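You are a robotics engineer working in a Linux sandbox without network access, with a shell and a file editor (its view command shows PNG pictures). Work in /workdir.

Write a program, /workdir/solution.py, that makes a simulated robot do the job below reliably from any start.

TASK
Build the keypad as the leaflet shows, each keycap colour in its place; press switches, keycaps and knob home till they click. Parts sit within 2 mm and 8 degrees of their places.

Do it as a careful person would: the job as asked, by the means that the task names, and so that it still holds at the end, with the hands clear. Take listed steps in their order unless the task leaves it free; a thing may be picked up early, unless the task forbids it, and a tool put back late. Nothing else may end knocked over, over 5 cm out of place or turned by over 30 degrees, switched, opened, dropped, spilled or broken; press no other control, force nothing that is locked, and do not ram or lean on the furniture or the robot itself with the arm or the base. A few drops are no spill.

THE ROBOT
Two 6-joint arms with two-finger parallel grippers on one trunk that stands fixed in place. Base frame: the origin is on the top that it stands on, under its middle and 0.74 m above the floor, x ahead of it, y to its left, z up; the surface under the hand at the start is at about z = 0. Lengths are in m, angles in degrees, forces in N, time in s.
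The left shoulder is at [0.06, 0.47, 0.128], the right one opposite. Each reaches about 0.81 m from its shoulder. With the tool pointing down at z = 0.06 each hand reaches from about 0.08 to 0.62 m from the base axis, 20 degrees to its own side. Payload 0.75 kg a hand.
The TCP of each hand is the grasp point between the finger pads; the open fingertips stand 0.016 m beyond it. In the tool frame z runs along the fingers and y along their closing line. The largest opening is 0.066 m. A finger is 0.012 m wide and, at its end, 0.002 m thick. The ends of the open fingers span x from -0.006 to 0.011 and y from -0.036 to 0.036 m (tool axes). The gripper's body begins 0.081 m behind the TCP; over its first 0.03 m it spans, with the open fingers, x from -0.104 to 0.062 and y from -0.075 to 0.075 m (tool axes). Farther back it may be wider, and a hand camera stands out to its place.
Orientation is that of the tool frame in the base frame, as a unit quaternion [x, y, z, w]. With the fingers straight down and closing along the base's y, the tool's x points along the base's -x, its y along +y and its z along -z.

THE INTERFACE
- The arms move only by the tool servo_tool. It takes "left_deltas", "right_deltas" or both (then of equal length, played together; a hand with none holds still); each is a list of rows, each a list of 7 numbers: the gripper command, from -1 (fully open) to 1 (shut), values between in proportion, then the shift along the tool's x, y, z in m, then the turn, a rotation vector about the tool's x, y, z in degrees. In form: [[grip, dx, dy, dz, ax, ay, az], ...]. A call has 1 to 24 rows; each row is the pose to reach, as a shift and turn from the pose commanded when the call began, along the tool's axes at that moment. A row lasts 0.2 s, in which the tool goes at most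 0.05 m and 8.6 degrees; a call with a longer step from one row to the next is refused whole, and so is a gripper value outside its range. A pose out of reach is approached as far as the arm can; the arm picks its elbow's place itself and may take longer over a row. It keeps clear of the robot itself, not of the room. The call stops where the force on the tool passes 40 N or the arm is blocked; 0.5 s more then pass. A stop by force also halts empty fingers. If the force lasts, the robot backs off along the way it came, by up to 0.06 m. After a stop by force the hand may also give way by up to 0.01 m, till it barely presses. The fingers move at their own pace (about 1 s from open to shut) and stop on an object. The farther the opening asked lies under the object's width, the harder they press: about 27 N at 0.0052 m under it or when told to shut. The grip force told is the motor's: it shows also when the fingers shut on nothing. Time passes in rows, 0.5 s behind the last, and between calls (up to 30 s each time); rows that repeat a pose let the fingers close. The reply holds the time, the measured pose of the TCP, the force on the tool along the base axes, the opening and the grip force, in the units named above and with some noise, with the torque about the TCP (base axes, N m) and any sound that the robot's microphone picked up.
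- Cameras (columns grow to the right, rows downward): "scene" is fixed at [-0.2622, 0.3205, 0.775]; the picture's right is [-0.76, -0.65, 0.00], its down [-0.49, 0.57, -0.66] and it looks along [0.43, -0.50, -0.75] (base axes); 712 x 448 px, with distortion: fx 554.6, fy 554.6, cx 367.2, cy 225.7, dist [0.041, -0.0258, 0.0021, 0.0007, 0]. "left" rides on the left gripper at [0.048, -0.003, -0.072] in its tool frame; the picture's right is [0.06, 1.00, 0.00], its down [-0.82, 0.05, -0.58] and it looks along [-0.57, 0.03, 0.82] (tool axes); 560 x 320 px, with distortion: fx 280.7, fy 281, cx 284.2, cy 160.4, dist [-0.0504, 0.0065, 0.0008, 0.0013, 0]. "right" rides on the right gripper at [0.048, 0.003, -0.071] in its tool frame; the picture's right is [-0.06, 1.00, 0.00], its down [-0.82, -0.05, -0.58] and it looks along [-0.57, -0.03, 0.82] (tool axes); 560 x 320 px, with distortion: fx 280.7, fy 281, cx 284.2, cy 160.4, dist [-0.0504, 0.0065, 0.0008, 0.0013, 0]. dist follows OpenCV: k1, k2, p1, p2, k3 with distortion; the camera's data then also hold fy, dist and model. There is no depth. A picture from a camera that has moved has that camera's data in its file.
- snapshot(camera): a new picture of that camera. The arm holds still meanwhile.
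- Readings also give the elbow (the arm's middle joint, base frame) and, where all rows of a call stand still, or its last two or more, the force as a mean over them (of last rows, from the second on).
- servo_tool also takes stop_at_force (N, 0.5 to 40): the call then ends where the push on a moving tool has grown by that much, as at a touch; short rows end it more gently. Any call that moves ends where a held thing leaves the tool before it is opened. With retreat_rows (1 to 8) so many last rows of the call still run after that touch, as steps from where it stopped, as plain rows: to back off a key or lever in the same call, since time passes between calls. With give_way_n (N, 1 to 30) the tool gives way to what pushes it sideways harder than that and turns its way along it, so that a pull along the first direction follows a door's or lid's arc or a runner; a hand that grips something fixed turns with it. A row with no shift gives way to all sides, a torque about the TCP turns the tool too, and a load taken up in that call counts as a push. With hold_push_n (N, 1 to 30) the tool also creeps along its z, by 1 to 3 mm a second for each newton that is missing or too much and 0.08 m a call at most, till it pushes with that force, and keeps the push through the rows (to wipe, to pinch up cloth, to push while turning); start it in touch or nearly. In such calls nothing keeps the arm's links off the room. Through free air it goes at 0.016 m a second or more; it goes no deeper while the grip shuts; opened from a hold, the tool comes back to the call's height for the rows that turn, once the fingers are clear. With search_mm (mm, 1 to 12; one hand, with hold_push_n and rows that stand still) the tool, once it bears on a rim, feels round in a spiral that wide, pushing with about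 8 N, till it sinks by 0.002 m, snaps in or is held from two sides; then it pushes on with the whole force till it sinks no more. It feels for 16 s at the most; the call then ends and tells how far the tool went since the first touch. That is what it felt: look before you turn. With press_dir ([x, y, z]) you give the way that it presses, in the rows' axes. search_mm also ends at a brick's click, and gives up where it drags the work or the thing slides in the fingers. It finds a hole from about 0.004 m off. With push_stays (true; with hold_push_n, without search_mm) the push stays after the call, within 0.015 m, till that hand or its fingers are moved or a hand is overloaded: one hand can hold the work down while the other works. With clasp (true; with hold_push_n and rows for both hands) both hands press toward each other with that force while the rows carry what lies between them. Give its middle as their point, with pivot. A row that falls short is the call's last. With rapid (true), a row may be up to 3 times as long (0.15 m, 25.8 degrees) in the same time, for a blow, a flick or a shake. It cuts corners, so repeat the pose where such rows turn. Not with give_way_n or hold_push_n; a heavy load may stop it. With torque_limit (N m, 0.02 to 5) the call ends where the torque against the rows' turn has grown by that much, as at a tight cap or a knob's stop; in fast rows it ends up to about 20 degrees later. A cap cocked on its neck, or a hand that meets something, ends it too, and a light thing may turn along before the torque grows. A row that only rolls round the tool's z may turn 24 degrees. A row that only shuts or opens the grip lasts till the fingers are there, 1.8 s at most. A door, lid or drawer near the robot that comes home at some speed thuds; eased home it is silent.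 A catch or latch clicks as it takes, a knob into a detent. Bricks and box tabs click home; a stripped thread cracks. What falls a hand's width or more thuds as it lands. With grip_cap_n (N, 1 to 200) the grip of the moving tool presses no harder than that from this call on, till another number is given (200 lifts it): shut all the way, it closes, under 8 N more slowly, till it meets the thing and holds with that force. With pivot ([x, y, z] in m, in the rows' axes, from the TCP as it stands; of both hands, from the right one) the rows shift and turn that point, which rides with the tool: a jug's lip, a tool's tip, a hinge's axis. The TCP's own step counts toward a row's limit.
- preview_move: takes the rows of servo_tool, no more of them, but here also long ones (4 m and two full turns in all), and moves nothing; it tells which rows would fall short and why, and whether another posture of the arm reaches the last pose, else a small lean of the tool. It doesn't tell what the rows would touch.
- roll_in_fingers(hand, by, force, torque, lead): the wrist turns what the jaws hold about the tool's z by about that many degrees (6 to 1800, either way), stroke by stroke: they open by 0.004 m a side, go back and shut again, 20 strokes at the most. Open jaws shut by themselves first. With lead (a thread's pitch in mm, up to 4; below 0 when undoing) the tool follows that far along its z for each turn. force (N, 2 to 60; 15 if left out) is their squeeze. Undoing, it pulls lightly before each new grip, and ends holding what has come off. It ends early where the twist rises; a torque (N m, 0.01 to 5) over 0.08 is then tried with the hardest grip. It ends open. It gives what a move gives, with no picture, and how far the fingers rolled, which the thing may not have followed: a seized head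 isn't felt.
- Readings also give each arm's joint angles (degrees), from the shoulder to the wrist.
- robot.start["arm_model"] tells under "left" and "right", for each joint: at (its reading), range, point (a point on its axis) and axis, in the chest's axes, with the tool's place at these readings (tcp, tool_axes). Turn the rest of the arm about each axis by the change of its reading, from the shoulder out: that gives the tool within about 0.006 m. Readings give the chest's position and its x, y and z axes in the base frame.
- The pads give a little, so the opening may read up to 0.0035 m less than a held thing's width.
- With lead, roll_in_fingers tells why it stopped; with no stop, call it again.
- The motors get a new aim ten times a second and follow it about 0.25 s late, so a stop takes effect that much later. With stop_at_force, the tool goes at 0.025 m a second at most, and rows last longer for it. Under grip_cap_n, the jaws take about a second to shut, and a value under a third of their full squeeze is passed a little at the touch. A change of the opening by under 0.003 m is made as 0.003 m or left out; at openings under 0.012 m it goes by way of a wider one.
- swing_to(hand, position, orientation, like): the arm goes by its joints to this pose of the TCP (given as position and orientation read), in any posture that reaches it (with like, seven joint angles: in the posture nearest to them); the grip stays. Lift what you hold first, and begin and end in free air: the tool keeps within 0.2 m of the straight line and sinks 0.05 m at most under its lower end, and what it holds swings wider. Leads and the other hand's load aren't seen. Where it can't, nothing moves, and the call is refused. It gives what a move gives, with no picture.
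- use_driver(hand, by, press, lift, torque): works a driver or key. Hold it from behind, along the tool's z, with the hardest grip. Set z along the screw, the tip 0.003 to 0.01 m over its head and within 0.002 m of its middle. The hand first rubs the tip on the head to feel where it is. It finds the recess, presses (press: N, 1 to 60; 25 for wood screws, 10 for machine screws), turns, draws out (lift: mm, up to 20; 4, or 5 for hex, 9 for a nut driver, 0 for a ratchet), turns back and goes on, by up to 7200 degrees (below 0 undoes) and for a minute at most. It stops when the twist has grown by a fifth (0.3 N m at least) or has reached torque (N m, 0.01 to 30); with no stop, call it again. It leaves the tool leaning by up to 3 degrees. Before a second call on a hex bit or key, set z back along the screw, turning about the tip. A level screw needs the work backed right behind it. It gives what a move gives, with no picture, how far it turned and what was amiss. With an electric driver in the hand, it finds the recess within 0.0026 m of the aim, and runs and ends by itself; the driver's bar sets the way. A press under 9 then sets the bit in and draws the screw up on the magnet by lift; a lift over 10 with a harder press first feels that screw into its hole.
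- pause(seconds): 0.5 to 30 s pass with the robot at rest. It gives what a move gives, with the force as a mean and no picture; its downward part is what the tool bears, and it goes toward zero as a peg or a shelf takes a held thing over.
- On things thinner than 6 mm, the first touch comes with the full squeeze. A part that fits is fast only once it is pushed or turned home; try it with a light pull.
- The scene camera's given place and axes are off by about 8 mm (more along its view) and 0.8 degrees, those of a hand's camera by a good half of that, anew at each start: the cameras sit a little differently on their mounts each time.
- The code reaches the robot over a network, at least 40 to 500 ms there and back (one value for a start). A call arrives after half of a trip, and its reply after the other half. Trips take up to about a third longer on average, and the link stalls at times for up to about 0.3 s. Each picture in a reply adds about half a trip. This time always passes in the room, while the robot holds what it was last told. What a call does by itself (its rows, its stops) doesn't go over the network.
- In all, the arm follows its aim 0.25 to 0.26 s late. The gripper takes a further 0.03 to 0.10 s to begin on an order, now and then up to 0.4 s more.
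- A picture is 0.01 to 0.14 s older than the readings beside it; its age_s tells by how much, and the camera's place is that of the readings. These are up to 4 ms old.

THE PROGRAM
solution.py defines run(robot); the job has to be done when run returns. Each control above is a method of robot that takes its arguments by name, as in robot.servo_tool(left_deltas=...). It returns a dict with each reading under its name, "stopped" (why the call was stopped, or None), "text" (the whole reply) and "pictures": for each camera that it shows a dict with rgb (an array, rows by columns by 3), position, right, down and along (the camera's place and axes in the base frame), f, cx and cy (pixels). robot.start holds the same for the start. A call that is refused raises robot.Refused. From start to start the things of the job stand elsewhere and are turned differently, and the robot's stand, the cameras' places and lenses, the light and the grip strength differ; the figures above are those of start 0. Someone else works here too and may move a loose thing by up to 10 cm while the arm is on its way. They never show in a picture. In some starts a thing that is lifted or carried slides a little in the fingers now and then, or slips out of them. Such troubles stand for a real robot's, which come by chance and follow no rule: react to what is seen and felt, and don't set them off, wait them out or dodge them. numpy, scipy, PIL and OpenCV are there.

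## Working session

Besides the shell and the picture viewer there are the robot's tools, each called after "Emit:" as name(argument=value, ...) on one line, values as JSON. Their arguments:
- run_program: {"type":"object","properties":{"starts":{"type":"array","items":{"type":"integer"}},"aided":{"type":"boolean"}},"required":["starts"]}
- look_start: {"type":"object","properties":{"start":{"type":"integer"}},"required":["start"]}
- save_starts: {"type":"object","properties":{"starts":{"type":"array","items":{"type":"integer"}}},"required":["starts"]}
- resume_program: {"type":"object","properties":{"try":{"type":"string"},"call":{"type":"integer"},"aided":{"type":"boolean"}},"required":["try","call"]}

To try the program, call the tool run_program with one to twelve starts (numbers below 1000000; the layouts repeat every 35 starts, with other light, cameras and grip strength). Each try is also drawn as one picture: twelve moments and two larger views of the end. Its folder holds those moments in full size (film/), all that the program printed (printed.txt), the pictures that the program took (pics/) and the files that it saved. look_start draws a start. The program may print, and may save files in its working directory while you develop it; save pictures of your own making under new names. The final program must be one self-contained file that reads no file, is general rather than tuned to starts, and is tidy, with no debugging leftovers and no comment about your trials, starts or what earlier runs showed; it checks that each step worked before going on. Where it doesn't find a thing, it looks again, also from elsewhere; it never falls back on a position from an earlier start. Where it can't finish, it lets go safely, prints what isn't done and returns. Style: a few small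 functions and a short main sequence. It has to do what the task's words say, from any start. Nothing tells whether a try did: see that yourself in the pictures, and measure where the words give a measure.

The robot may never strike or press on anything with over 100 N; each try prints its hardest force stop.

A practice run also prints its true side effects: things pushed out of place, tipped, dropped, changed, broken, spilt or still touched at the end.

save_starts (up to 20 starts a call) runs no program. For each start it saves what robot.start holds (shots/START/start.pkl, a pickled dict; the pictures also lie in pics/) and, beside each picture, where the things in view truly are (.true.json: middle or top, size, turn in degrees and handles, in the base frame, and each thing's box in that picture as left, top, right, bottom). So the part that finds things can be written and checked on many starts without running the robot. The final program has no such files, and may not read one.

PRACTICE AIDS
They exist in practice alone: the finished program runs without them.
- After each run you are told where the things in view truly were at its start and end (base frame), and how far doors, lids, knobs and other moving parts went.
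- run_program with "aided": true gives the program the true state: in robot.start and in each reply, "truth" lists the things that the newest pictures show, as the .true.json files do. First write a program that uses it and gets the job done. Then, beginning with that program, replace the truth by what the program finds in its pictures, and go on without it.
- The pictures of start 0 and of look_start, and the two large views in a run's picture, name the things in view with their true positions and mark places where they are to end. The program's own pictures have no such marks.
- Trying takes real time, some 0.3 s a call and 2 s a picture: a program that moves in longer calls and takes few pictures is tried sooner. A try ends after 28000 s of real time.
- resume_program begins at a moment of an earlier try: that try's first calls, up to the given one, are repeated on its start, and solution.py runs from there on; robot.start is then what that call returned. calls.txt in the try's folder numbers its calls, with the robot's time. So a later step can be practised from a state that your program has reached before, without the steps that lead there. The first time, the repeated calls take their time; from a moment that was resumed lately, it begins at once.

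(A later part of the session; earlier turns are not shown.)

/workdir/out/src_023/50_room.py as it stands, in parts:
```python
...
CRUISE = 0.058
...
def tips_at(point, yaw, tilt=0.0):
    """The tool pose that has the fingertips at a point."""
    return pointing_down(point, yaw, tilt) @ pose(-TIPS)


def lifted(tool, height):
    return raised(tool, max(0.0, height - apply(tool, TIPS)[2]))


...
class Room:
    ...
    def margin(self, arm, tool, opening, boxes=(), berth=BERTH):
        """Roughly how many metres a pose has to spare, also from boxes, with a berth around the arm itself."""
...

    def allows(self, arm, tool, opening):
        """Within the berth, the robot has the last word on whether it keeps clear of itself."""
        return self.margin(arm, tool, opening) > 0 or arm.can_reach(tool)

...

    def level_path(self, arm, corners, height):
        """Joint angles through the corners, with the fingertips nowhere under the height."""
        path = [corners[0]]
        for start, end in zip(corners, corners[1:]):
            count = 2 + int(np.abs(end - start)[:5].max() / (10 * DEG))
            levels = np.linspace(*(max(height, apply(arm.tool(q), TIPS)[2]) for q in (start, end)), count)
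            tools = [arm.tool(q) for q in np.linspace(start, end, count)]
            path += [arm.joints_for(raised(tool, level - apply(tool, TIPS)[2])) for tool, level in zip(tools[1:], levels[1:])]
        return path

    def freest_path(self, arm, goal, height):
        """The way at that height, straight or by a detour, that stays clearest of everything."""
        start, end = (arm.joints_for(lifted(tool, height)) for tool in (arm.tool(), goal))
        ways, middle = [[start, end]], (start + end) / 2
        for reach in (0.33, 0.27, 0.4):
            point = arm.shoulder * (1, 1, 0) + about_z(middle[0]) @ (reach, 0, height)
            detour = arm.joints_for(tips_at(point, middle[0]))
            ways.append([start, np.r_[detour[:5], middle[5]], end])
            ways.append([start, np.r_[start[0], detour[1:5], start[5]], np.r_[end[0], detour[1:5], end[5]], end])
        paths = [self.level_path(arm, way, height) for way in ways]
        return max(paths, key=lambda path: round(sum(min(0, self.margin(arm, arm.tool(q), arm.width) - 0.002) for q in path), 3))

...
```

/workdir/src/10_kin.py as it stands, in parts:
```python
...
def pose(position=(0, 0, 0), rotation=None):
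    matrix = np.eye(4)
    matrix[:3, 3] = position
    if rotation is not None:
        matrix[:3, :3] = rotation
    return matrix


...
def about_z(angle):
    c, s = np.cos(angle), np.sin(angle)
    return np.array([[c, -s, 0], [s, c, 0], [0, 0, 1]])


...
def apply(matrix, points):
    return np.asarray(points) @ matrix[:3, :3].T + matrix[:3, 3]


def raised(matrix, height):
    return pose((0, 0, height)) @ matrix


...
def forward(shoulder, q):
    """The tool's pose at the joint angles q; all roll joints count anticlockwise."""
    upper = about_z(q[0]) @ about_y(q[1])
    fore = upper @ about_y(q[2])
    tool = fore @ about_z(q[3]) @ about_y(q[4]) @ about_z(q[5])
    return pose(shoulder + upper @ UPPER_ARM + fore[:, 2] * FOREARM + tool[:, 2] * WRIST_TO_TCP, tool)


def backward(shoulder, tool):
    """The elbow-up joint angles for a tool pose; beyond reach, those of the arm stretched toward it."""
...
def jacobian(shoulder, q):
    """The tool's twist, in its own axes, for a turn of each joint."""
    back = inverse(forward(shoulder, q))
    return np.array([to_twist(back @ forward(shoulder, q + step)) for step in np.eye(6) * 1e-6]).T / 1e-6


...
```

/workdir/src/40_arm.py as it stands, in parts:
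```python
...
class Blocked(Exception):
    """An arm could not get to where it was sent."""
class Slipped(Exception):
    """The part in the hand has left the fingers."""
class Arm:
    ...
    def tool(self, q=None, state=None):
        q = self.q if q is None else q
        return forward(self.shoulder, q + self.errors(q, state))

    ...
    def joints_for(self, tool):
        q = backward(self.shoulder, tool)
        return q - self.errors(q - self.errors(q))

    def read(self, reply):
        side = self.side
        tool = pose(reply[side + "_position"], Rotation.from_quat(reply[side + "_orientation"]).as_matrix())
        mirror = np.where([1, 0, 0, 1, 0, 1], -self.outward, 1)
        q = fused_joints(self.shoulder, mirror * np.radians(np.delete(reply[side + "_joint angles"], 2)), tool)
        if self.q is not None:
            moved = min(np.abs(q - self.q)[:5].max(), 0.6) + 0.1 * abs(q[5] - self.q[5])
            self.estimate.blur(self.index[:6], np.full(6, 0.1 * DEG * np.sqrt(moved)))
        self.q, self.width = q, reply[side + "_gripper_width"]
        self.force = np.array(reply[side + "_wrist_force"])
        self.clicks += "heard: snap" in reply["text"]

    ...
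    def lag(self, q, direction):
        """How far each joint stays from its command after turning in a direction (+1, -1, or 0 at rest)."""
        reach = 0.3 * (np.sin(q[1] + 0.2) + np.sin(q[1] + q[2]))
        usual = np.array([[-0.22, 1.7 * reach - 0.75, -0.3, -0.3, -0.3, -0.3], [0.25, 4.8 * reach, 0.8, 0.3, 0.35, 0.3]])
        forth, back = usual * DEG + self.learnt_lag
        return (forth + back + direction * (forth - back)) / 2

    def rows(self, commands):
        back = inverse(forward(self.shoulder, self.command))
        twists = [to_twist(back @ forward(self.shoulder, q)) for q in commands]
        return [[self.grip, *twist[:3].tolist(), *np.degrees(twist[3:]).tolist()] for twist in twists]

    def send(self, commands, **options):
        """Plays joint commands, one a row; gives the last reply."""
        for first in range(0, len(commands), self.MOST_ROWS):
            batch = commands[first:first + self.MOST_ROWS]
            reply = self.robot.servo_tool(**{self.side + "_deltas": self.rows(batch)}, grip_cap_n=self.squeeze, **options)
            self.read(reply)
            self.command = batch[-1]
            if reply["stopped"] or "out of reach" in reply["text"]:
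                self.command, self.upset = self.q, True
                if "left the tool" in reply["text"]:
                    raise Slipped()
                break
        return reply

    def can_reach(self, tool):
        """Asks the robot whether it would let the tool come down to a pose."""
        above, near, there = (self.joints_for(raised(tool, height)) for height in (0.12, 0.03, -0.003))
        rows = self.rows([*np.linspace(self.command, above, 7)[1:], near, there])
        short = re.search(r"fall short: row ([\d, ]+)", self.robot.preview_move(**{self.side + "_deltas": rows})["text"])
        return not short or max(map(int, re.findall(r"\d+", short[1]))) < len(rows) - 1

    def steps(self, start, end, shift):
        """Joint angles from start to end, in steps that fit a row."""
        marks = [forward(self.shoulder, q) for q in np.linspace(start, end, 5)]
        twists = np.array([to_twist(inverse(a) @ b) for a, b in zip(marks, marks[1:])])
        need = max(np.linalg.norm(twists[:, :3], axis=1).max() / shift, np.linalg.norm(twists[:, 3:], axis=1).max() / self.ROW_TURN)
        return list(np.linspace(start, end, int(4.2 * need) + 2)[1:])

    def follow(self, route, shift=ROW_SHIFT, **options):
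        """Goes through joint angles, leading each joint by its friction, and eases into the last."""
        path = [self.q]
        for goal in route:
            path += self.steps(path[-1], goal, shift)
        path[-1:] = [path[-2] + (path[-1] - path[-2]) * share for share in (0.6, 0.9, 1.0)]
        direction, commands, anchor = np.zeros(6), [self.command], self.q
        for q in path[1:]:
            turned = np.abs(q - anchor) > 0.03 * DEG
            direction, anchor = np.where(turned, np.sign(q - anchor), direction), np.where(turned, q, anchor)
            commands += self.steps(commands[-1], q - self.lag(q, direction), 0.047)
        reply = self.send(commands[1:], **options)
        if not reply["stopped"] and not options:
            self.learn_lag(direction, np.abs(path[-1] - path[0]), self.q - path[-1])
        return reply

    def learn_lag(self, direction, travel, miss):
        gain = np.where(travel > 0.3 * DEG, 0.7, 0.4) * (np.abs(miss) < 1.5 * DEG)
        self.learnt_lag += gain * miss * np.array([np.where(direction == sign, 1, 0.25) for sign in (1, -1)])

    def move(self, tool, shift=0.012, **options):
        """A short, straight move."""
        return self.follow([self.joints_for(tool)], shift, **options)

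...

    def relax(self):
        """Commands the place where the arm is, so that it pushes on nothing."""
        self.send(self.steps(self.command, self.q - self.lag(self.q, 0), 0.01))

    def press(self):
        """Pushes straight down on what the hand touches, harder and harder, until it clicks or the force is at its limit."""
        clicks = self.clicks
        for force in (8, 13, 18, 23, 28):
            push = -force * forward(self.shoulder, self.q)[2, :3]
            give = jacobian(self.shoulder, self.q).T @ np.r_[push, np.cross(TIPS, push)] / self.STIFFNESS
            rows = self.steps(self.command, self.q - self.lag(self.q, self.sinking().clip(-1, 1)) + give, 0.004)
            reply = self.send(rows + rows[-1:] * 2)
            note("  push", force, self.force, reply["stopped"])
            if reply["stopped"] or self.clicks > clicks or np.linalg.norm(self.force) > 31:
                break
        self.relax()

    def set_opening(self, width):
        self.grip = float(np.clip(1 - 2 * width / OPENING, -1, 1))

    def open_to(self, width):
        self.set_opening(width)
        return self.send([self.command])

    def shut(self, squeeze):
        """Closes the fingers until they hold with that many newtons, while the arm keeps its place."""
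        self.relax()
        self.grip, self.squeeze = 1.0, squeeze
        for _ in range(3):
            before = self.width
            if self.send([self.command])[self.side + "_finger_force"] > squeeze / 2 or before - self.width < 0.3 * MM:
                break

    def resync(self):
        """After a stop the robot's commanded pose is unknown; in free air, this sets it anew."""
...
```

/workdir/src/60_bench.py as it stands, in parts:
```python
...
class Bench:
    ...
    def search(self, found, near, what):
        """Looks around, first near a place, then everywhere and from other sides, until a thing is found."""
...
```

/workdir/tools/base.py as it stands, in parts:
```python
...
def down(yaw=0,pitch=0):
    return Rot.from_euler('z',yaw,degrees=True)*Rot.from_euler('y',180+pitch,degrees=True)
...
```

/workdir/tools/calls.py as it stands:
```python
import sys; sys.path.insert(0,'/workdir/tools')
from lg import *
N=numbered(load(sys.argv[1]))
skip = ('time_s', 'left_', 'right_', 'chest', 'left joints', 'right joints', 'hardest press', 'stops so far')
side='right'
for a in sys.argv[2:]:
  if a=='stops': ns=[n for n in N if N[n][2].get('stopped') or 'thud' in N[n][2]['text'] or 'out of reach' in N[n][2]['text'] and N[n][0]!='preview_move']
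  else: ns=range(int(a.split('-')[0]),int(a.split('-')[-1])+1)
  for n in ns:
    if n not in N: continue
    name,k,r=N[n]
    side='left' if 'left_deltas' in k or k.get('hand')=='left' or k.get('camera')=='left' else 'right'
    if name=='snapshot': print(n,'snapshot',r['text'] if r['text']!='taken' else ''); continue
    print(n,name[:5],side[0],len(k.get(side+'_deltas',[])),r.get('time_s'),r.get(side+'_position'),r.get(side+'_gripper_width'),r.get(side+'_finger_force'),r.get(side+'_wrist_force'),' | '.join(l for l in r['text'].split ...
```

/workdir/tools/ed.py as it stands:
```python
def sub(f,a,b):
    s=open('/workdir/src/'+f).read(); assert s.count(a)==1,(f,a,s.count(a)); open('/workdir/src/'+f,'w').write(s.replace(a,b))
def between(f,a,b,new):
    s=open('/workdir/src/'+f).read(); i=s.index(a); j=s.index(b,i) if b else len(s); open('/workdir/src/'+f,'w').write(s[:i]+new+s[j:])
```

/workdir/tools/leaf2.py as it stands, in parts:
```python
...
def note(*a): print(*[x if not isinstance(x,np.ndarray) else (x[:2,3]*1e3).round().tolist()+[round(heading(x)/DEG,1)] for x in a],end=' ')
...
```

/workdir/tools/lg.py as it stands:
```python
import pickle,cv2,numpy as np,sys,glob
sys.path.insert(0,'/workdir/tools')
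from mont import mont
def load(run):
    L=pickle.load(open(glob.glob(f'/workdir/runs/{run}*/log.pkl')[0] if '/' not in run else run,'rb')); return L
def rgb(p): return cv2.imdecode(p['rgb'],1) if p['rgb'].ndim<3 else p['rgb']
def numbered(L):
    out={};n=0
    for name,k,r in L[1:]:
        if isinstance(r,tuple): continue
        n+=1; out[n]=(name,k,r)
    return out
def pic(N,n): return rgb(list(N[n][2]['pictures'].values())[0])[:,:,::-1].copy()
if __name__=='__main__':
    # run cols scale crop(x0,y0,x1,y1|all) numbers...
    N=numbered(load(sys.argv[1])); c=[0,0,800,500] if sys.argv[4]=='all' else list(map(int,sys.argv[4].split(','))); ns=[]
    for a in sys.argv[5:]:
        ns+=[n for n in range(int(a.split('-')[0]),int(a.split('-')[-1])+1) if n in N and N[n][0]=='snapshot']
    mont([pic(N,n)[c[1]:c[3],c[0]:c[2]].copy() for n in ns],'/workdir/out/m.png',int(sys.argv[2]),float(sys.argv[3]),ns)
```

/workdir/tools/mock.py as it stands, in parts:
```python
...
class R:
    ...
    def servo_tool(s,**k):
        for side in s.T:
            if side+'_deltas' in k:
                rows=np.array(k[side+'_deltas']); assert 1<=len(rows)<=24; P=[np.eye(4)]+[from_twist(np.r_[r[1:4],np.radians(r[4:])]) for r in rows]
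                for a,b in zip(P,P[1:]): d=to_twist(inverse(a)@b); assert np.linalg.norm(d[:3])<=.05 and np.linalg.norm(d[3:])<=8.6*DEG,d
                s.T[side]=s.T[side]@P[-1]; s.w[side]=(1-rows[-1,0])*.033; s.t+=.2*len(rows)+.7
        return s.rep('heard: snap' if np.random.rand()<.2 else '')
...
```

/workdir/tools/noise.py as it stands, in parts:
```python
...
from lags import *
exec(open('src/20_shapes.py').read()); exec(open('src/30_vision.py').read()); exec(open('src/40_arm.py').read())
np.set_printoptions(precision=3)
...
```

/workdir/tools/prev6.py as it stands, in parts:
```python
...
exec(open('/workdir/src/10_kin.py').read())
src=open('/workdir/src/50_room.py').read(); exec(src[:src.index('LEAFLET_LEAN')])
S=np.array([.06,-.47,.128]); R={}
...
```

```bash
cd /workdir && for d in runs/020* runs/023* runs/027_start{6,8,13,17,26}; do python tools/calls.py $(basename $d) stops | sed "s/^/$(basename $d) /; s/right hand out of reach, approached as far as the arm can://" | cut -c1-215; done | head -40
```

```text
020_start0 295 servo l 20 568.1 [0.2298, 0.2039, 0.0685] 0.0 21.3 [-1.5, 1.6, -0.9] stopped in row 18 (left hand): the held thing left the tool; the commanded pose is now the measured one
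020_start0 321 servo l 16 616.5 [0.2154, 0.1115, 0.0706] 0.0145 27.2 [4.3, -15.7, -2.0] left hand out of reach, approached as far as the arm can: row 4 (row 4: the arm would meet the robot's body; short by 0.005 m a
020_start0 322 servo l 5 617.6 [0.2148, 0.1113, 0.0712] 0.0145 27.1 [2.9, -9.3, -5.0] left hand out of reach, approached as far as the arm can: row 1 (row 1: the arm would meet the robot's body; short by 0.042 m and
020_start0 324 servo l 18 620.6 [0.2154, 0.1169, 0.1448] 0.0145 26.6 [3.7, -15.8, 1.0] left hand out of reach, approached as far as the arm can: row 5 (row 5: the arm would meet the robot's body; short by 0.005 m an
020_start0 349 servo l 23 671.5 [0.2792, -0.0339, 0.0828] 0.0 21.2 [1.4, -3.0, 0.8] stopped in row 5 (left hand): the held thing left the tool; the commanded pose is now the measured one
020_start22 406 servo r 4 688.5 [0.1784, 0.0265, 0.051] 0.0003 1.2 [-1.5, -6.4, -0.1] stopped in row 4 (right hand): the force on the tool passed its limit at 40 N (the readings are from after the stop); the command
020_start29 53 servo r 17 109.1 [0.2236, -0.1129, 0.091] 0.0 19.0 [-1.5, -2.9, -1.4] stopped in row 5 (right hand): the held thing left the tool; the commanded pose is now the measured one
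020_start29 56 servo r 18 115.5 [0.093, -0.2512, 0.136] 0.0 19.1 [-0.3, -5.5, -4.4] the right upper arm leant on something, up to 42 N | stopped in row 15 (right hand): the arm was blocked (upper arm on something ou
020_start29 70 servo r 24 143.5 [0.1486, -0.0858, 0.1014] 0.0147 24.6 [3.9, 13.6, -0.6]  row 21 (row 21: the arm would meet the robot's body; short by 0.01 m and 4.0 degrees)
020_start29 73 servo r 24 147.4 [0.1487, -0.0866, 0.1476] 0.0147 24.1 [0.9, 2.0, 3.3]  row 2 (row 2: the arm would meet the robot's body; short by 0.011 m and 5.0 degrees)
020_start29 92 servo r 24 179.3 [0.1346, -0.2019, 0.0937] 0.0135 23.7 [3.9, 10.4, -1.4]  row 13 (row 13: the arm would meet the robot's body; short by 0.003 m and 1.0 degrees)
020_start29 93 servo r 4 180.3 [0.1334, -0.2032, 0.1047] 0.0135 24.3 [0.3, 1.3, -7.4]  row 1 (row 1: the arm would meet the robot's body; short by 0.021 m and 1.0 degrees)
020_start29 95 servo r 20 183.0 [0.1342, -0.203, 0.1456] 0.0135 24.4 [0.7, 1.8, -7.9]  row 4 (row 4: the arm would meet the robot's body; short by 0.007 m and 6.0 degrees)
020_start29 163 servo r 24 295.8 [0.082, -0.2522, 0.1072] 0.027 0.0 [1.3, 4.7, 3.5] the right upper arm leant on something, up to 42 N | stopped in row 4 (right hand): the arm was blocked (upper arm on something out
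020_start29 164 servo r 3 297.4 [0.0804, -0.2512, 0.1237] 0.027 0.1 [0.9, 7.7, 1.8] the right upper arm leant on something, up to 48 N | stopped in row 3 (right hand): the arm was blocked (upper arm on something out
020_start5 177 servo r 24 330.6 [0.3508, -0.0794, 0.084] 0.0 23.0 [-2.6, -3.0, -1.3] heard: thud | stopped in row 15 (right hand): the held thing left the tool; the commanded pose is now the measured one
020_start7 289 servo r 4 474.1 [0.0525, -0.3221, 0.0166] 0.0165 33.3 [0.8, -2.4, 1.9] stopped in row 2 (right hand): the force on the tool passed its limit at 40 N (the readings are from after the stop); the command
023_start13 141 servo r 9 260.4 [0.2379, -0.323, 0.0324] 0.015 6.3 [-0.4, -2.6, 3.3] stopped in row 8 (right hand): the force on the tool passed its limit at 44 N (the readings are from after the stop); the commande
023_start13 159 servo r 3 286.7 [0.2376, -0.3229, 0.0324] 0.0145 24.4 [-0.6, -2.8, 2.6] stopped in row 3 (right hand): the force on the tool passed its limit at 42 N (the readings are from after the stop); the comma
023_start13 181 servo r 9 319.1 [0.237, -0.3228, 0.0322] 0.0152 7.6 [-0.1, -2.4, 2.6] stopped in row 9 (right hand): the force on the tool passed its limit at 42 N (the readings are from after the stop); the command
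023_start13 255 servo r 3 441.1 [0.174, -0.3239, 0.0335] 0.0145 24.1 [0.2, -4.0, 5.6] stopped in row 3 (right hand): the force on the tool passed its limit at 44 N (the readings are from after the stop); the command
023_start13 274 servo r 9 470.1 [0.1743, -0.3213, 0.034] 0.015 6.2 [-0.4, -2.9, 5.2] stopped in row 7 (right hand): the force on the tool passed its limit at 42 N (the readings are from after the stop); the commande
023_start13 286 servo r 9 486.4 [0.1745, -0.3216, 0.0342] 0.0147 7.1 [-0.9, -2.7, 4.6] stopped in row 7 (right hand): the force on the tool passed its limit at 40 N (the readings are from after the stop); the comman
023_start13 300 servo r 9 506.4 [0.1745, -0.3216, 0.0341] 0.0147 7.2 [-1.0, -2.4, 4.9] stopped in row 6 (right hand): the force on the tool passed its limit at 46 N (the readings are from after the stop); the comman
023_start13 308 servo r 6 517.0 [0.1745, -0.3237, 0.0675] 0.015 7.8 [-0.8, 3.3, 1.2] the right upper arm leant on something, up to 43 N | stopped in row 6 (right hand): the arm was blocked (upper arm on something ou
023_start13 335 servo r 3 560.1 [0.1743, -0.3243, 0.0333] 0.0147 24.1 [0.7, -3.3, 7.1] stopped in row 3 (right hand): the force on the tool passed its limit at 47 N (the readings are from after the stop); the comman
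023_start13 359 servo r 9 597.2 [0.1744, -0.3245, 0.0334] 0.015 7.7 [-0.8, -3.1, 5.1] stopped in row 8 (right hand): the force on the tool passed its limit at 43 N (the readings are from after the stop); the command
023_start13 371 servo r 9 613.5 [0.1748, -0.3244, 0.0334] 0.0152 6.7 [0.7, -3.1, 5.2] stopped in row 8 (right hand): the force on the tool passed its limit at 41 N (the readings are from after the stop); the command
023_start13 385 servo r 3 631.2 [0.1751, -0.3239, 0.0336] 0.0145 24.8 [0.3, -3.2, 5.0] stopped in row 2 (right hand): the force on the tool passed its limit at 46 N (the readings are from after the stop); the comman
023_start13 393 servo r 9 642.1 [0.1753, -0.3222, 0.0337] 0.0147 6.9 [-1.7, -3.0, 5.8] stopped in row 8 (right hand): the force on the tool passed its limit at 40 N (the readings are from after the stop); the comman
023_start13 425 servo r 3 691.7 [0.1759, -0.3115, 0.0344] 0.0145 24.1 [-0.5, 0.5, 6.7] stopped in row 3 (right hand): the force on the tool passed its limit at 41 N (the readings are from after the stop); the comman
023_start13 568 servo r 4 928.6 [0.2121, -0.3641, 0.027] 0.0145 24.4 [-1.7, -0.7, 3.7] stopped in row 4 (right hand): the force on the tool passed its limit at 46 N (the readings are from after the stop); the comman
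023_start13 663 servo r 3 1085.5 [0.2161, -0.3532, 0.0397] 0.0138 22.6 [0.4, -1.7, 1.7] stopped in row 3 (right hand): the force on the tool passed its limit at 40 N (the readings are from after the stop); the comma
023_start13 679 servo r 9 1113.0 [0.2177, -0.3533, 0.0408] 0.014 7.9 [-0.5, -2.4, 5.4] stopped in row 9 (right hand): the force on the tool passed its limit at 42 N (the readings are from after the stop); the comman
```

```bash
cd /workdir && python - <<'E'
exec(open('tools/ed.py').read())
between('40_arm.py','    def can_reach(self, tool):','    def steps(','''    def short_rows(self, commands):
        """Asks the robot which of these commands, counted from 1, it would not follow."""
        text = self.robot.preview_move(**{self.side + "_deltas": self.rows(commands)})["text"]
        short = re.search(r"fall short: row ([\\d, ]+)", text)
        return [int(row) for row in re.findall(r"\\d+", short[1])] if short else []

    def can_follow(self, route):
        commands = self.commands(route, self.ROW_SHIFT)[0]
        return not self.short_rows(commands[::-1][::1 + len(commands) // self.MOST_ROWS][::-1])

    def can_reach(self, tool, force):
        """Whether the robot would let the tool come down to a pose, push there with a force, and rise again."""
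        above, near, there = (self.joints_for(raised(tool, height)) for height in (0.12, 0.025, 0))
        commands = [*np.linspace(self.command, above, 7)[1:], near, self.pushing(there, force),
                    *(q - self.lag(q, -self.sinking(q).clip(-1, 1)) for q in (there, near))]
        return max(self.short_rows(commands), default=0) < 8

''')
between('40_arm.py','    def follow(self, route','    def learn_lag','''    def commands(self, route, shift):
        """Commands that lead each joint along a route by its friction and ease into the end; also each joint's last direction."""
        path = [self.q]
        for goal in route:
            path += self.steps(path[-1], goal, shift)
        path[-1:] = [path[-2] + (path[-1] - path[-2]) * share for share in (0.6, 0.9, 1.0)]
        direction, commands, anchor = np.zeros(6), [self.command], self.q
        for q in path[1:]:
            turned = np.abs(q - anchor) > 0.03 * DEG
            direction, anchor = np.where(turned, np.sign(q - anchor), direction), np.where(turned, q, anchor)
            commands += self.steps(commands[-1], q - self.lag(q, direction), 0.047)
        return commands[1:], direction

    def follow(self, route, shift=ROW_SHIFT):
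        """Goes through joint angles; tells whether it got to the last."""
        start, (commands, direction) = self.q, self.commands(route, shift)
        arrived = self.send(commands)
        if arrived:
            self.learn_lag(direction, np.abs(route[-1] - start), self.q - route[-1])
        return arrived

''')
between('40_arm.py','    def send(self','    def short_rows','''    def send(self, commands):
        """Plays joint commands, one a row; tells whether all were played."""
        for first in range(0, len(commands), self.MOST_ROWS):
            batch = commands[first:first + self.MOST_ROWS]
            reply = self.robot.servo_tool(**{self.side + "_deltas": self.rows(batch)}, grip_cap_n=self.squeeze)
            self.read(reply)
            self.command = batch[-1]
            if reply["stopped"] or "out of reach" in reply["text"]:
                self.command, self.upset = self.q, True
                if "left the tool" in reply["text"]:
                    raise Slipped()
                return False
        return True

''')
between('40_arm.py','    def move(self, tool','    def relax(self):','''    def move(self, tool, shift=0.012):
        """A short, straight move."""
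        return self.follow([self.joints_for(tool)], shift)

    def sinking(self, q):
        """How the joints turn for each metre that the tool goes straight down."""
        return np.linalg.solve(jacobian(self.shoulder, q), np.r_[-forward(self.shoulder, q)[2, :3], 0, 0, 0])

    def pushing(self, q, force):
        """The command that makes the fingertips push straight down with a force."""
        push = -force * forward(self.shoulder, q)[2, :3]
        give = jacobian(self.shoulder, q).T @ np.r_[push, np.cross(TIPS, push)] / self.STIFFNESS
        return q - self.lag(q, self.sinking(q).clip(-1, 1)) + give

    def lower(self, by):
        """Lowers the command without turning it, which the motors follow most smoothly, bears down a little and eases off."""
        start, deepest = forward(self.shoulder, self.command), by + min(3.5 * MM, 8 / (self.STIFFNESS @ self.sinking(self.q) ** 2))
        depths = np.r_[np.linspace(0, deepest, 7)[1:], deepest, deepest, deepest, by]
        self.send([backward(self.shoulder, raised(start, -depth)) for depth in depths])

''')
between('40_arm.py','            push = -force * forward(self.shoulder, self.q)[2, :3]','    def set_opening','''            rows = self.steps(self.command, self.pushing(self.q, force), 0.004)
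            played = self.send(rows + rows[-1:] * 2)
            note("  push", force, self.force, played)
            if not played or self.clicks > clicks or np.linalg.norm(self.force) > 31:
                break
        self.relax()

''')
sub('40_arm.py','        return self.send([self.command])\n','        self.send([self.command])\n')
sub('40_arm.py','''            if self.send([self.command])[self.side + "_finger_force"] > squeeze / 2 or before''','''            self.send([self.command])
            if self.pinch > squeeze / 2 or before''')
sub('40_arm.py','''self.force = np.array(reply[side + "_wrist_force"])''','''self.force, self.pinch = np.array(reply[side + "_wrist_force"]), reply[side + "_finger_force"]''')
sub('50_room.py','def allows(self, arm, tool, opening):','def allows(self, arm, tool, opening, force):')
sub('50_room.py','return self.margin(arm, tool, opening) > 0 or arm.can_reach(tool)','return self.margin(arm, tool, opening, berth=self.BERTH + force * MM) > 0 or arm.can_reach(tool, force)')
between('50_room.py','    def freest_path',None,'''    def paths(self, arm, goal, height):
        """Ways to a place above the goal, straight or by a detour at that height; those that stay clearest come first."""
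        ways = []
        for ends in sorted({height, CRUISE}, reverse=True):
            start, end = (arm.joints_for(lifted(tool, ends)) for tool in (arm.tool(), goal))
            middle = (start + end) / 2
            ways.append([start, end])
            for reach in (0.33, 0.27, 0.4):
                point = arm.shoulder * (1, 1, 0) + about_z(middle[0]) @ (reach, 0, height)
                detour = arm.joints_for(tips_at(point, middle[0]))
                ways.append([start, np.r_[detour[:5], middle[5]], end])
                ways.append([start, np.r_[start[0], detour[1:5], start[5]], np.r_[end[0], detour[1:5], end[5]], end])
        return sorted((self.level_path(arm, way) for way in ways),
                      key=lambda path: round(sum(max(0, 0.002 - self.margin(arm, arm.tool(q), arm.width)) for q in path), 3))

    def back_off(self, arm, height):
        """After a stop: rises to a height, and steps toward the middle of the arm's range."""
        outward = arm.tool()[:2, 3] - arm.shoulder[:2]
        step = outward / np.linalg.norm(outward) * np.clip(0.33 - np.linalg.norm(outward), -0.02, 0.02)
        arm.move(lifted(arm.tool(), height - 0.015))
        arm.move(pose((*step, 0)) @ lifted(arm.tool(), height))
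        arm.resync()

    def travel(self, arm, goal, height=CRUISE):
        """Rises, crosses and comes down to the goal; if something is in the way, once more higher up."""
        for height in (height, 0.13):
            if arm.upset:
                self.back_off(arm, CRUISE)
            routes = [path + [arm.joints_for(goal)] for path in self.paths(arm, goal, height)]
            if arm.follow(next((route for route in routes[:7] if arm.can_follow(route)), routes[0])):
                return
        raise Blocked()
''')
between('50_room.py','    def level_path','    def paths','''    def level_path(self, arm, corners):
        """Joint angles through the corners, with the fingertips kept from sagging in between."""
        path = [corners[0]]
        for start, end in zip(corners, corners[1:]):
            tools = [arm.tool(q) for q in np.linspace(start, end, 2 + int(np.abs(end - start)[:5].max() / (10 * DEG)))]
            levels = np.linspace(*(max(CRUISE, apply(tool, TIPS)[2]) for tool in (tools[0], tools[-1])), len(tools))
            path += [arm.joints_for(raised(tool, level - apply(tool, TIPS)[2])) for tool, level in zip(tools[1:], levels[1:])]
        return path

''')
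E
grep -n "upset" src/*.py; grep -n 'def margin' -A20 src/50_room.py | head -5
```

```text
src/40_arm.py:32:        self.grip, self.squeeze, self.q, self.clicks, self.upset = -1.0, FIRM, None, 0, True
src/40_arm.py:108:                self.command, self.upset = self.q, True
src/40_arm.py:223:        self.upset = False
src/50_room.py:124:            if arm.upset:
src/70_job.py:240:        note("pulled", gripped * 1000, arm.width * 1000, arm.upset)
src/70_job.py:243:        return not arm.upset and arm.width > gripped - 2 * MM
44:    def margin(self, arm, tool, opening, boxes=(), berth=BERTH):
45-        """Roughly how many metres a pose has to spare, also from boxes, with a berth around the arm itself."""
46-        q = arm.joints_for(tool)
47-        limits = min(self.MOST_SWING + arm.outward * q[0], (50 * DEG - arm.outward * q[0]) * 0.3, 0.1 * min(
48-            q[2] - 32 * DEG, 176 * DEG - q[2], 75 * DEG - abs(q[3]), q[4] - 15 * DEG, 123 * DEG - q[4], 170 * DEG - abs(q[5])))
```

```bash
cd /workdir && wc -l src/* && cat src/10_kin.py src/20_shapes.py
```

```text
  113 src/10_kin.py
  126 src/20_shapes.py
  267 src/30_vision.py
  232 src/40_arm.py
  129 src/50_room.py
  129 src/55_finding.py
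  206 src/60_bench.py
  308 src/70_job.py
 1510 total
import re
from collections import namedtuple
from contextlib import suppress

import cv2
import numpy as np
from scipy.spatial import ConvexHull
from scipy.spatial.transform import Rotation

MM = 0.001
DEG = np.pi / 180


# ---------------------------------------------------------------- poses

def pose(position=(0, 0, 0), rotation=None):
    matrix = np.eye(4)
    matrix[:3, 3] = position
    if rotation is not None:
        matrix[:3, :3] = rotation
    return matrix


def about_y(angle):
    c, s = np.cos(angle), np.sin(angle)
    return np.array([[c, 0, s], [0, 1, 0], [-s, 0, c]])


def about_z(angle):
    c, s = np.cos(angle), np.sin(angle)
    return np.array([[c, -s, 0], [s, c, 0], [0, 0, 1]])


def flat(x, y, yaw, z=0.0):
    """The pose of something that stands level."""
    return pose((x, y, z), about_z(yaw))


def from_twist(twist):
    return pose(twist[:3], cv2.Rodrigues(np.array(twist[3:], float))[0])


def to_twist(matrix):
    return np.r_[matrix[:3, 3], Rotation.from_matrix(matrix[:3, :3]).as_rotvec()]


def inverse(matrix):
    rotation = matrix[:3, :3].T
    return pose(-rotation @ matrix[:3, 3], rotation)


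def apply(matrix, points):
    return np.asarray(points) @ matrix[:3, :3].T + matrix[:3, 3]


def raised(matrix, height):
    return pose((0, 0, height)) @ matrix


def heading(matrix):
    return np.arctan2(matrix[1, 0], matrix[0, 0])


def distance_between(first, second):
    return np.linalg.norm(first[:2, 3] - second[:2, 3])


def pointing_down(position, yaw, tilt=0.0):
    """A tool pose whose camera faces along yaw; tilt swings the fingers that way too."""
    return pose(position, about_z(yaw) @ about_y(np.pi - tilt))


# ---------------------------------------------------------------- kinematics

UPPER_ARM = np.array([0.05955, 0.0, 0.3])
FOREARM = 0.3
WRIST_TO_TCP = 0.1998


def forward(shoulder, q):
    """The tool's pose at the joint angles q; all roll joints count anticlockwise."""
    upper = about_z(q[0]) @ about_y(q[1])
    fore = upper @ about_y(q[2])
    tool = fore @ about_z(q[3]) @ about_y(q[4]) @ about_z(q[5])
    return pose(shoulder + upper @ UPPER_ARM + fore[:, 2] * FOREARM + tool[:, 2] * WRIST_TO_TCP, tool)


def backward(shoulder, tool):
    """The elbow-up joint angles for a tool pose; beyond reach, those of the arm stretched toward it."""
    wrist = tool[:3, 3] - tool[:3, 2] * WRIST_TO_TCP - shoulder
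    upper = np.linalg.norm(UPPER_ARM)
    span = np.clip(np.linalg.norm(wrist), 0.01, upper + FOREARM - 0.1 * MM)
    lean = np.arctan2(np.hypot(*wrist[:2]), wrist[2])
    first = lean - np.arccos((upper ** 2 + span ** 2 - FOREARM ** 2) / (2 * upper * span))
    second = lean + np.arccos((FOREARM ** 2 + span ** 2 - upper ** 2) / (2 * FOREARM * span))
    swing, lift = np.arctan2(wrist[1], wrist[0]), first - np.arctan2(UPPER_ARM[0], UPPER_ARM[2])
    rest = (about_z(swing) @ about_y(second)).T @ tool[:3, :3]
    return np.array([swing, lift, second - lift, np.arctan2(rest[1, 2], rest[0, 2]),
                     np.arccos(np.clip(rest[2, 2], -1, 1)), np.arctan2(rest[2, 1], -rest[2, 0])])


def jacobian(shoulder, q):
    """The tool's twist, in its own axes, for a turn of each joint."""
    back = inverse(forward(shoulder, q))
    return np.array([to_twist(back @ forward(shoulder, q + step)) for step in np.eye(6) * 1e-6]).T / 1e-6


def fused_joints(shoulder, q, tool):
    """The joint angles that agree best with both the rounded joint readings and the tool's reading."""
    weights = 0.033 * DEG / np.repeat([0.1 * MM, 0.06 * DEG], 3)
    slopes = jacobian(shoulder, q) * weights[:, None]
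    miss = weights * to_twist(inverse(forward(shoulder, q)) @ tool)
    return q + np.linalg.solve(slopes.T @ slopes + np.eye(6), slopes.T @ miss)


# ---------------------------------------------------------------- shapes (sizes in mm)

def rectangle(width, depth, z, x=0.0, y=0.0):
    return np.array([[x + i * width / 2, y + j * depth / 2, z] for i, j in ((-1, -1), (1, -1), (1, 1), (-1, 1))])


def square(size, z, x=0.0, y=0.0):
    return rectangle(size, size, z, x, y)


def circle(diameter, z, x=0.0, y=0.0, corners=24):
    angles, radius = np.arange(corners) * 2 * np.pi / corners, diameter / 2 / np.cos(np.pi / corners)
    return np.c_[x + np.cos(angles) * radius, y + np.sin(angles) * radius, np.full(corners, z)]


def four_fold(corners, z):
    """The ring that repeats these corners at each quarter turn."""
    return np.vstack([np.c_[corners, np.full(len(corners), z)] @ about_z(turn * np.pi / 2).T for turn in range(4)])


def outline(*rings):
    return [edge for ring in rings for edge in zip(ring, np.roll(ring, -1, axis=0))]


class Shape:
    """Edges, sampled as points with directions, and the convex solids that can hide them.

    Marks are edges that show whatever the light and the background are.
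    """

    def __init__(self, edges, solids=(), marks=(), spacing=1.5):
        self.edges, self.solids = np.array([*marks, *edges], float), [np.array(solid, float) for solid in solids]
        starts, spans = self.edges[:, 0], self.edges[:, 1] - self.edges[:, 0]
        lengths = np.linalg.norm(spans, axis=1)
        counts = np.maximum(lengths // spacing - 1, 1).astype(int)
        self.edge_of = np.repeat(np.arange(len(counts)), counts)
        shares = np.concatenate([(np.arange(count) + 1) / (count + 1) for count in counts])
        self.points = (starts[self.edge_of] + spans[self.edge_of] * shares[:, None]) * MM
        self.marked = self.edge_of < (len(marks) or len(edges))
        self.along = (spans / lengths[:, None])[self.edge_of]
        self.faces = [np.unique(ConvexHull(solid * MM).equations.round(7), axis=0) for solid in self.solids]

    def unhidden(self, eye):
        """Which points have a free line of sight to the eye."""
        free = np.ones(len(self.points), bool)
        for faces in self.faces:
            near = self.points @ faces[:, :3].T + faces[:, 3] + 0.05 * MM
            far = eye @ faces[:, :3].T + faces[:, 3]
            crossing = near / (near - far + 1e-12)
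            enters = np.where(near > 0, np.where(far > 0, 2, crossing), 0).max(axis=1)
            leaves = np.where((near <= 0) & (far > 0), crossing, 1).min(axis=1)
            free &= enters >= leaves
        return free


def switch_shape():
    foot, skirt, waist, top = square(13.75, 0), square(14.85, 5.65), square(14.65, 9.3), square(12.3, 11)
    edges = outline(foot, skirt, waist, top) + list(zip(foot, square(13.75, 4.6))) + list(zip(skirt, waist))
    solids = [np.r_[foot, square(13.75, 5.65)], np.r_[skirt, waist, top], np.r_[square(3.5, 11), square(3.5, 15)]]
    return Shape(edges, solids, outline(square(6.83, 11.05)))


def cap_shape(legend=()):
    foot, top = square(17.6, 0), square(15.5, 10)
    return Shape(outline(foot, top) + list(zip(foot, top)), [np.r_[foot, top]], outline(*legend))


def knob_shape():
    foot, shoulder, top = circle(26.1, 0), circle(26, 15.2), circle(24.5, 16)
    return Shape(outline(foot, shoulder), [np.r_[foot, shoulder, top]], outline(top))


PLATE = 18.0
SOCKETS = [(x, y) for y in (20, -20) for x in (-46, -21, 4)]
SHAFT = (43, -10)

# Heights over the part's foot: of its body, its top and the fingertips that grip it. Heights of that foot in the case: at the
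# first touch (mouth), once it is safely in, and after the click. It goes in when it is lined up to within so many mm.
Kind = namedtuple("Kind", "shape width body top grip mouth entered home within turns")
SWITCH = Kind(switch_shape(), 15.6, body=11, top=15, grip=7.5, mouth=PLATE, entered=15.8, home=13.2, within=0.55, turns=4)
CAP = Kind(cap_shape(), 17.6, body=10, top=10, grip=3, mouth=28.2, entered=26.6, home=25, within=0.8, turns=4)
KNOB = Kind(knob_shape(), 26.1, body=16, top=16, grip=6, mouth=32, entered=27.5, home=21, within=0.7, turns=24)

# The keycaps in the order of the sockets, with the outlines of their legends.
KEYCAPS = {
    "red keycap": cap_shape([circle(7.4, 10, corners=12)]),
    "yellow keycap": cap_shape([four_fold([(4.15, -1), (4.15, 1), (1, 1)], 10)]),
    "green keycap": cap_shape([four_fold([(4.55, 0)], 10)]),
    "blue keycap": cap_shape([square(6.55, 10)]),
    "white keycap": cap_shape([square(2.9, 10, x, y) for x in (-2.2, 2.2) for y in (-2.2, 2.2)]),
    "purple keycap": cap_shape([four_fold([(5.4, 0), (1.27, 1.27)], 10)]),
}

# The leaflet's steps: back row before front row, switches before keycaps, the knob last.
STEPS = [*(("switch", socket) for socket in SOCKETS), *zip(KEYCAPS, SOCKETS), ("knob", SHAFT)]


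def in_case(xy, z, turn=0.0):
    return flat(xy[0] * MM, xy[1] * MM, turn, z * MM)


def case_shape(seated=()):
    """The case with parts on it, given as pairs of a shape and its offset."""
    top = rectangle(132, 78, PLATE)
    edges = outline(top, rectangle(32, 14, PLATE, 42.5, 22), *[square(14.35, PLATE, x, y) for x, y in SOCKETS])
    solids = [np.r_[circle(6, PLATE, *SHAFT, 8), circle(6, 32, *SHAFT, 8)], np.r_[top, rectangle(132, 78, 0)]]
    for shape, offset in seated:
        edges += list(shape.edges + offset)
        solids += [solid + offset for solid in shape.solids]
    return Shape(edges, solids, spacing=2.2)


# A finger as the hand's camera sees it, y counted outward from its pad: flank, two tip corners, inner edge.
FINGER = np.array([[14.03, 16.63, -15.87], [8.41, 0.09, 16.32], [-1.59, -0.15, 15.13], [-20.18, 5.06, -35.0]])
TIPS = np.array([3.4, 0.0, 15.8]) * MM


def finger_outline(width, side):
    return (FINGER + (0, width / MM / 2, 0)) * (1, side, 1)


def fingers_shape(width):
    outlines = [finger_outline(width, side) for side in (-1, 1)]
    return Shape([edge for corners in outlines for edge in zip(corners, corners[1:])])
```

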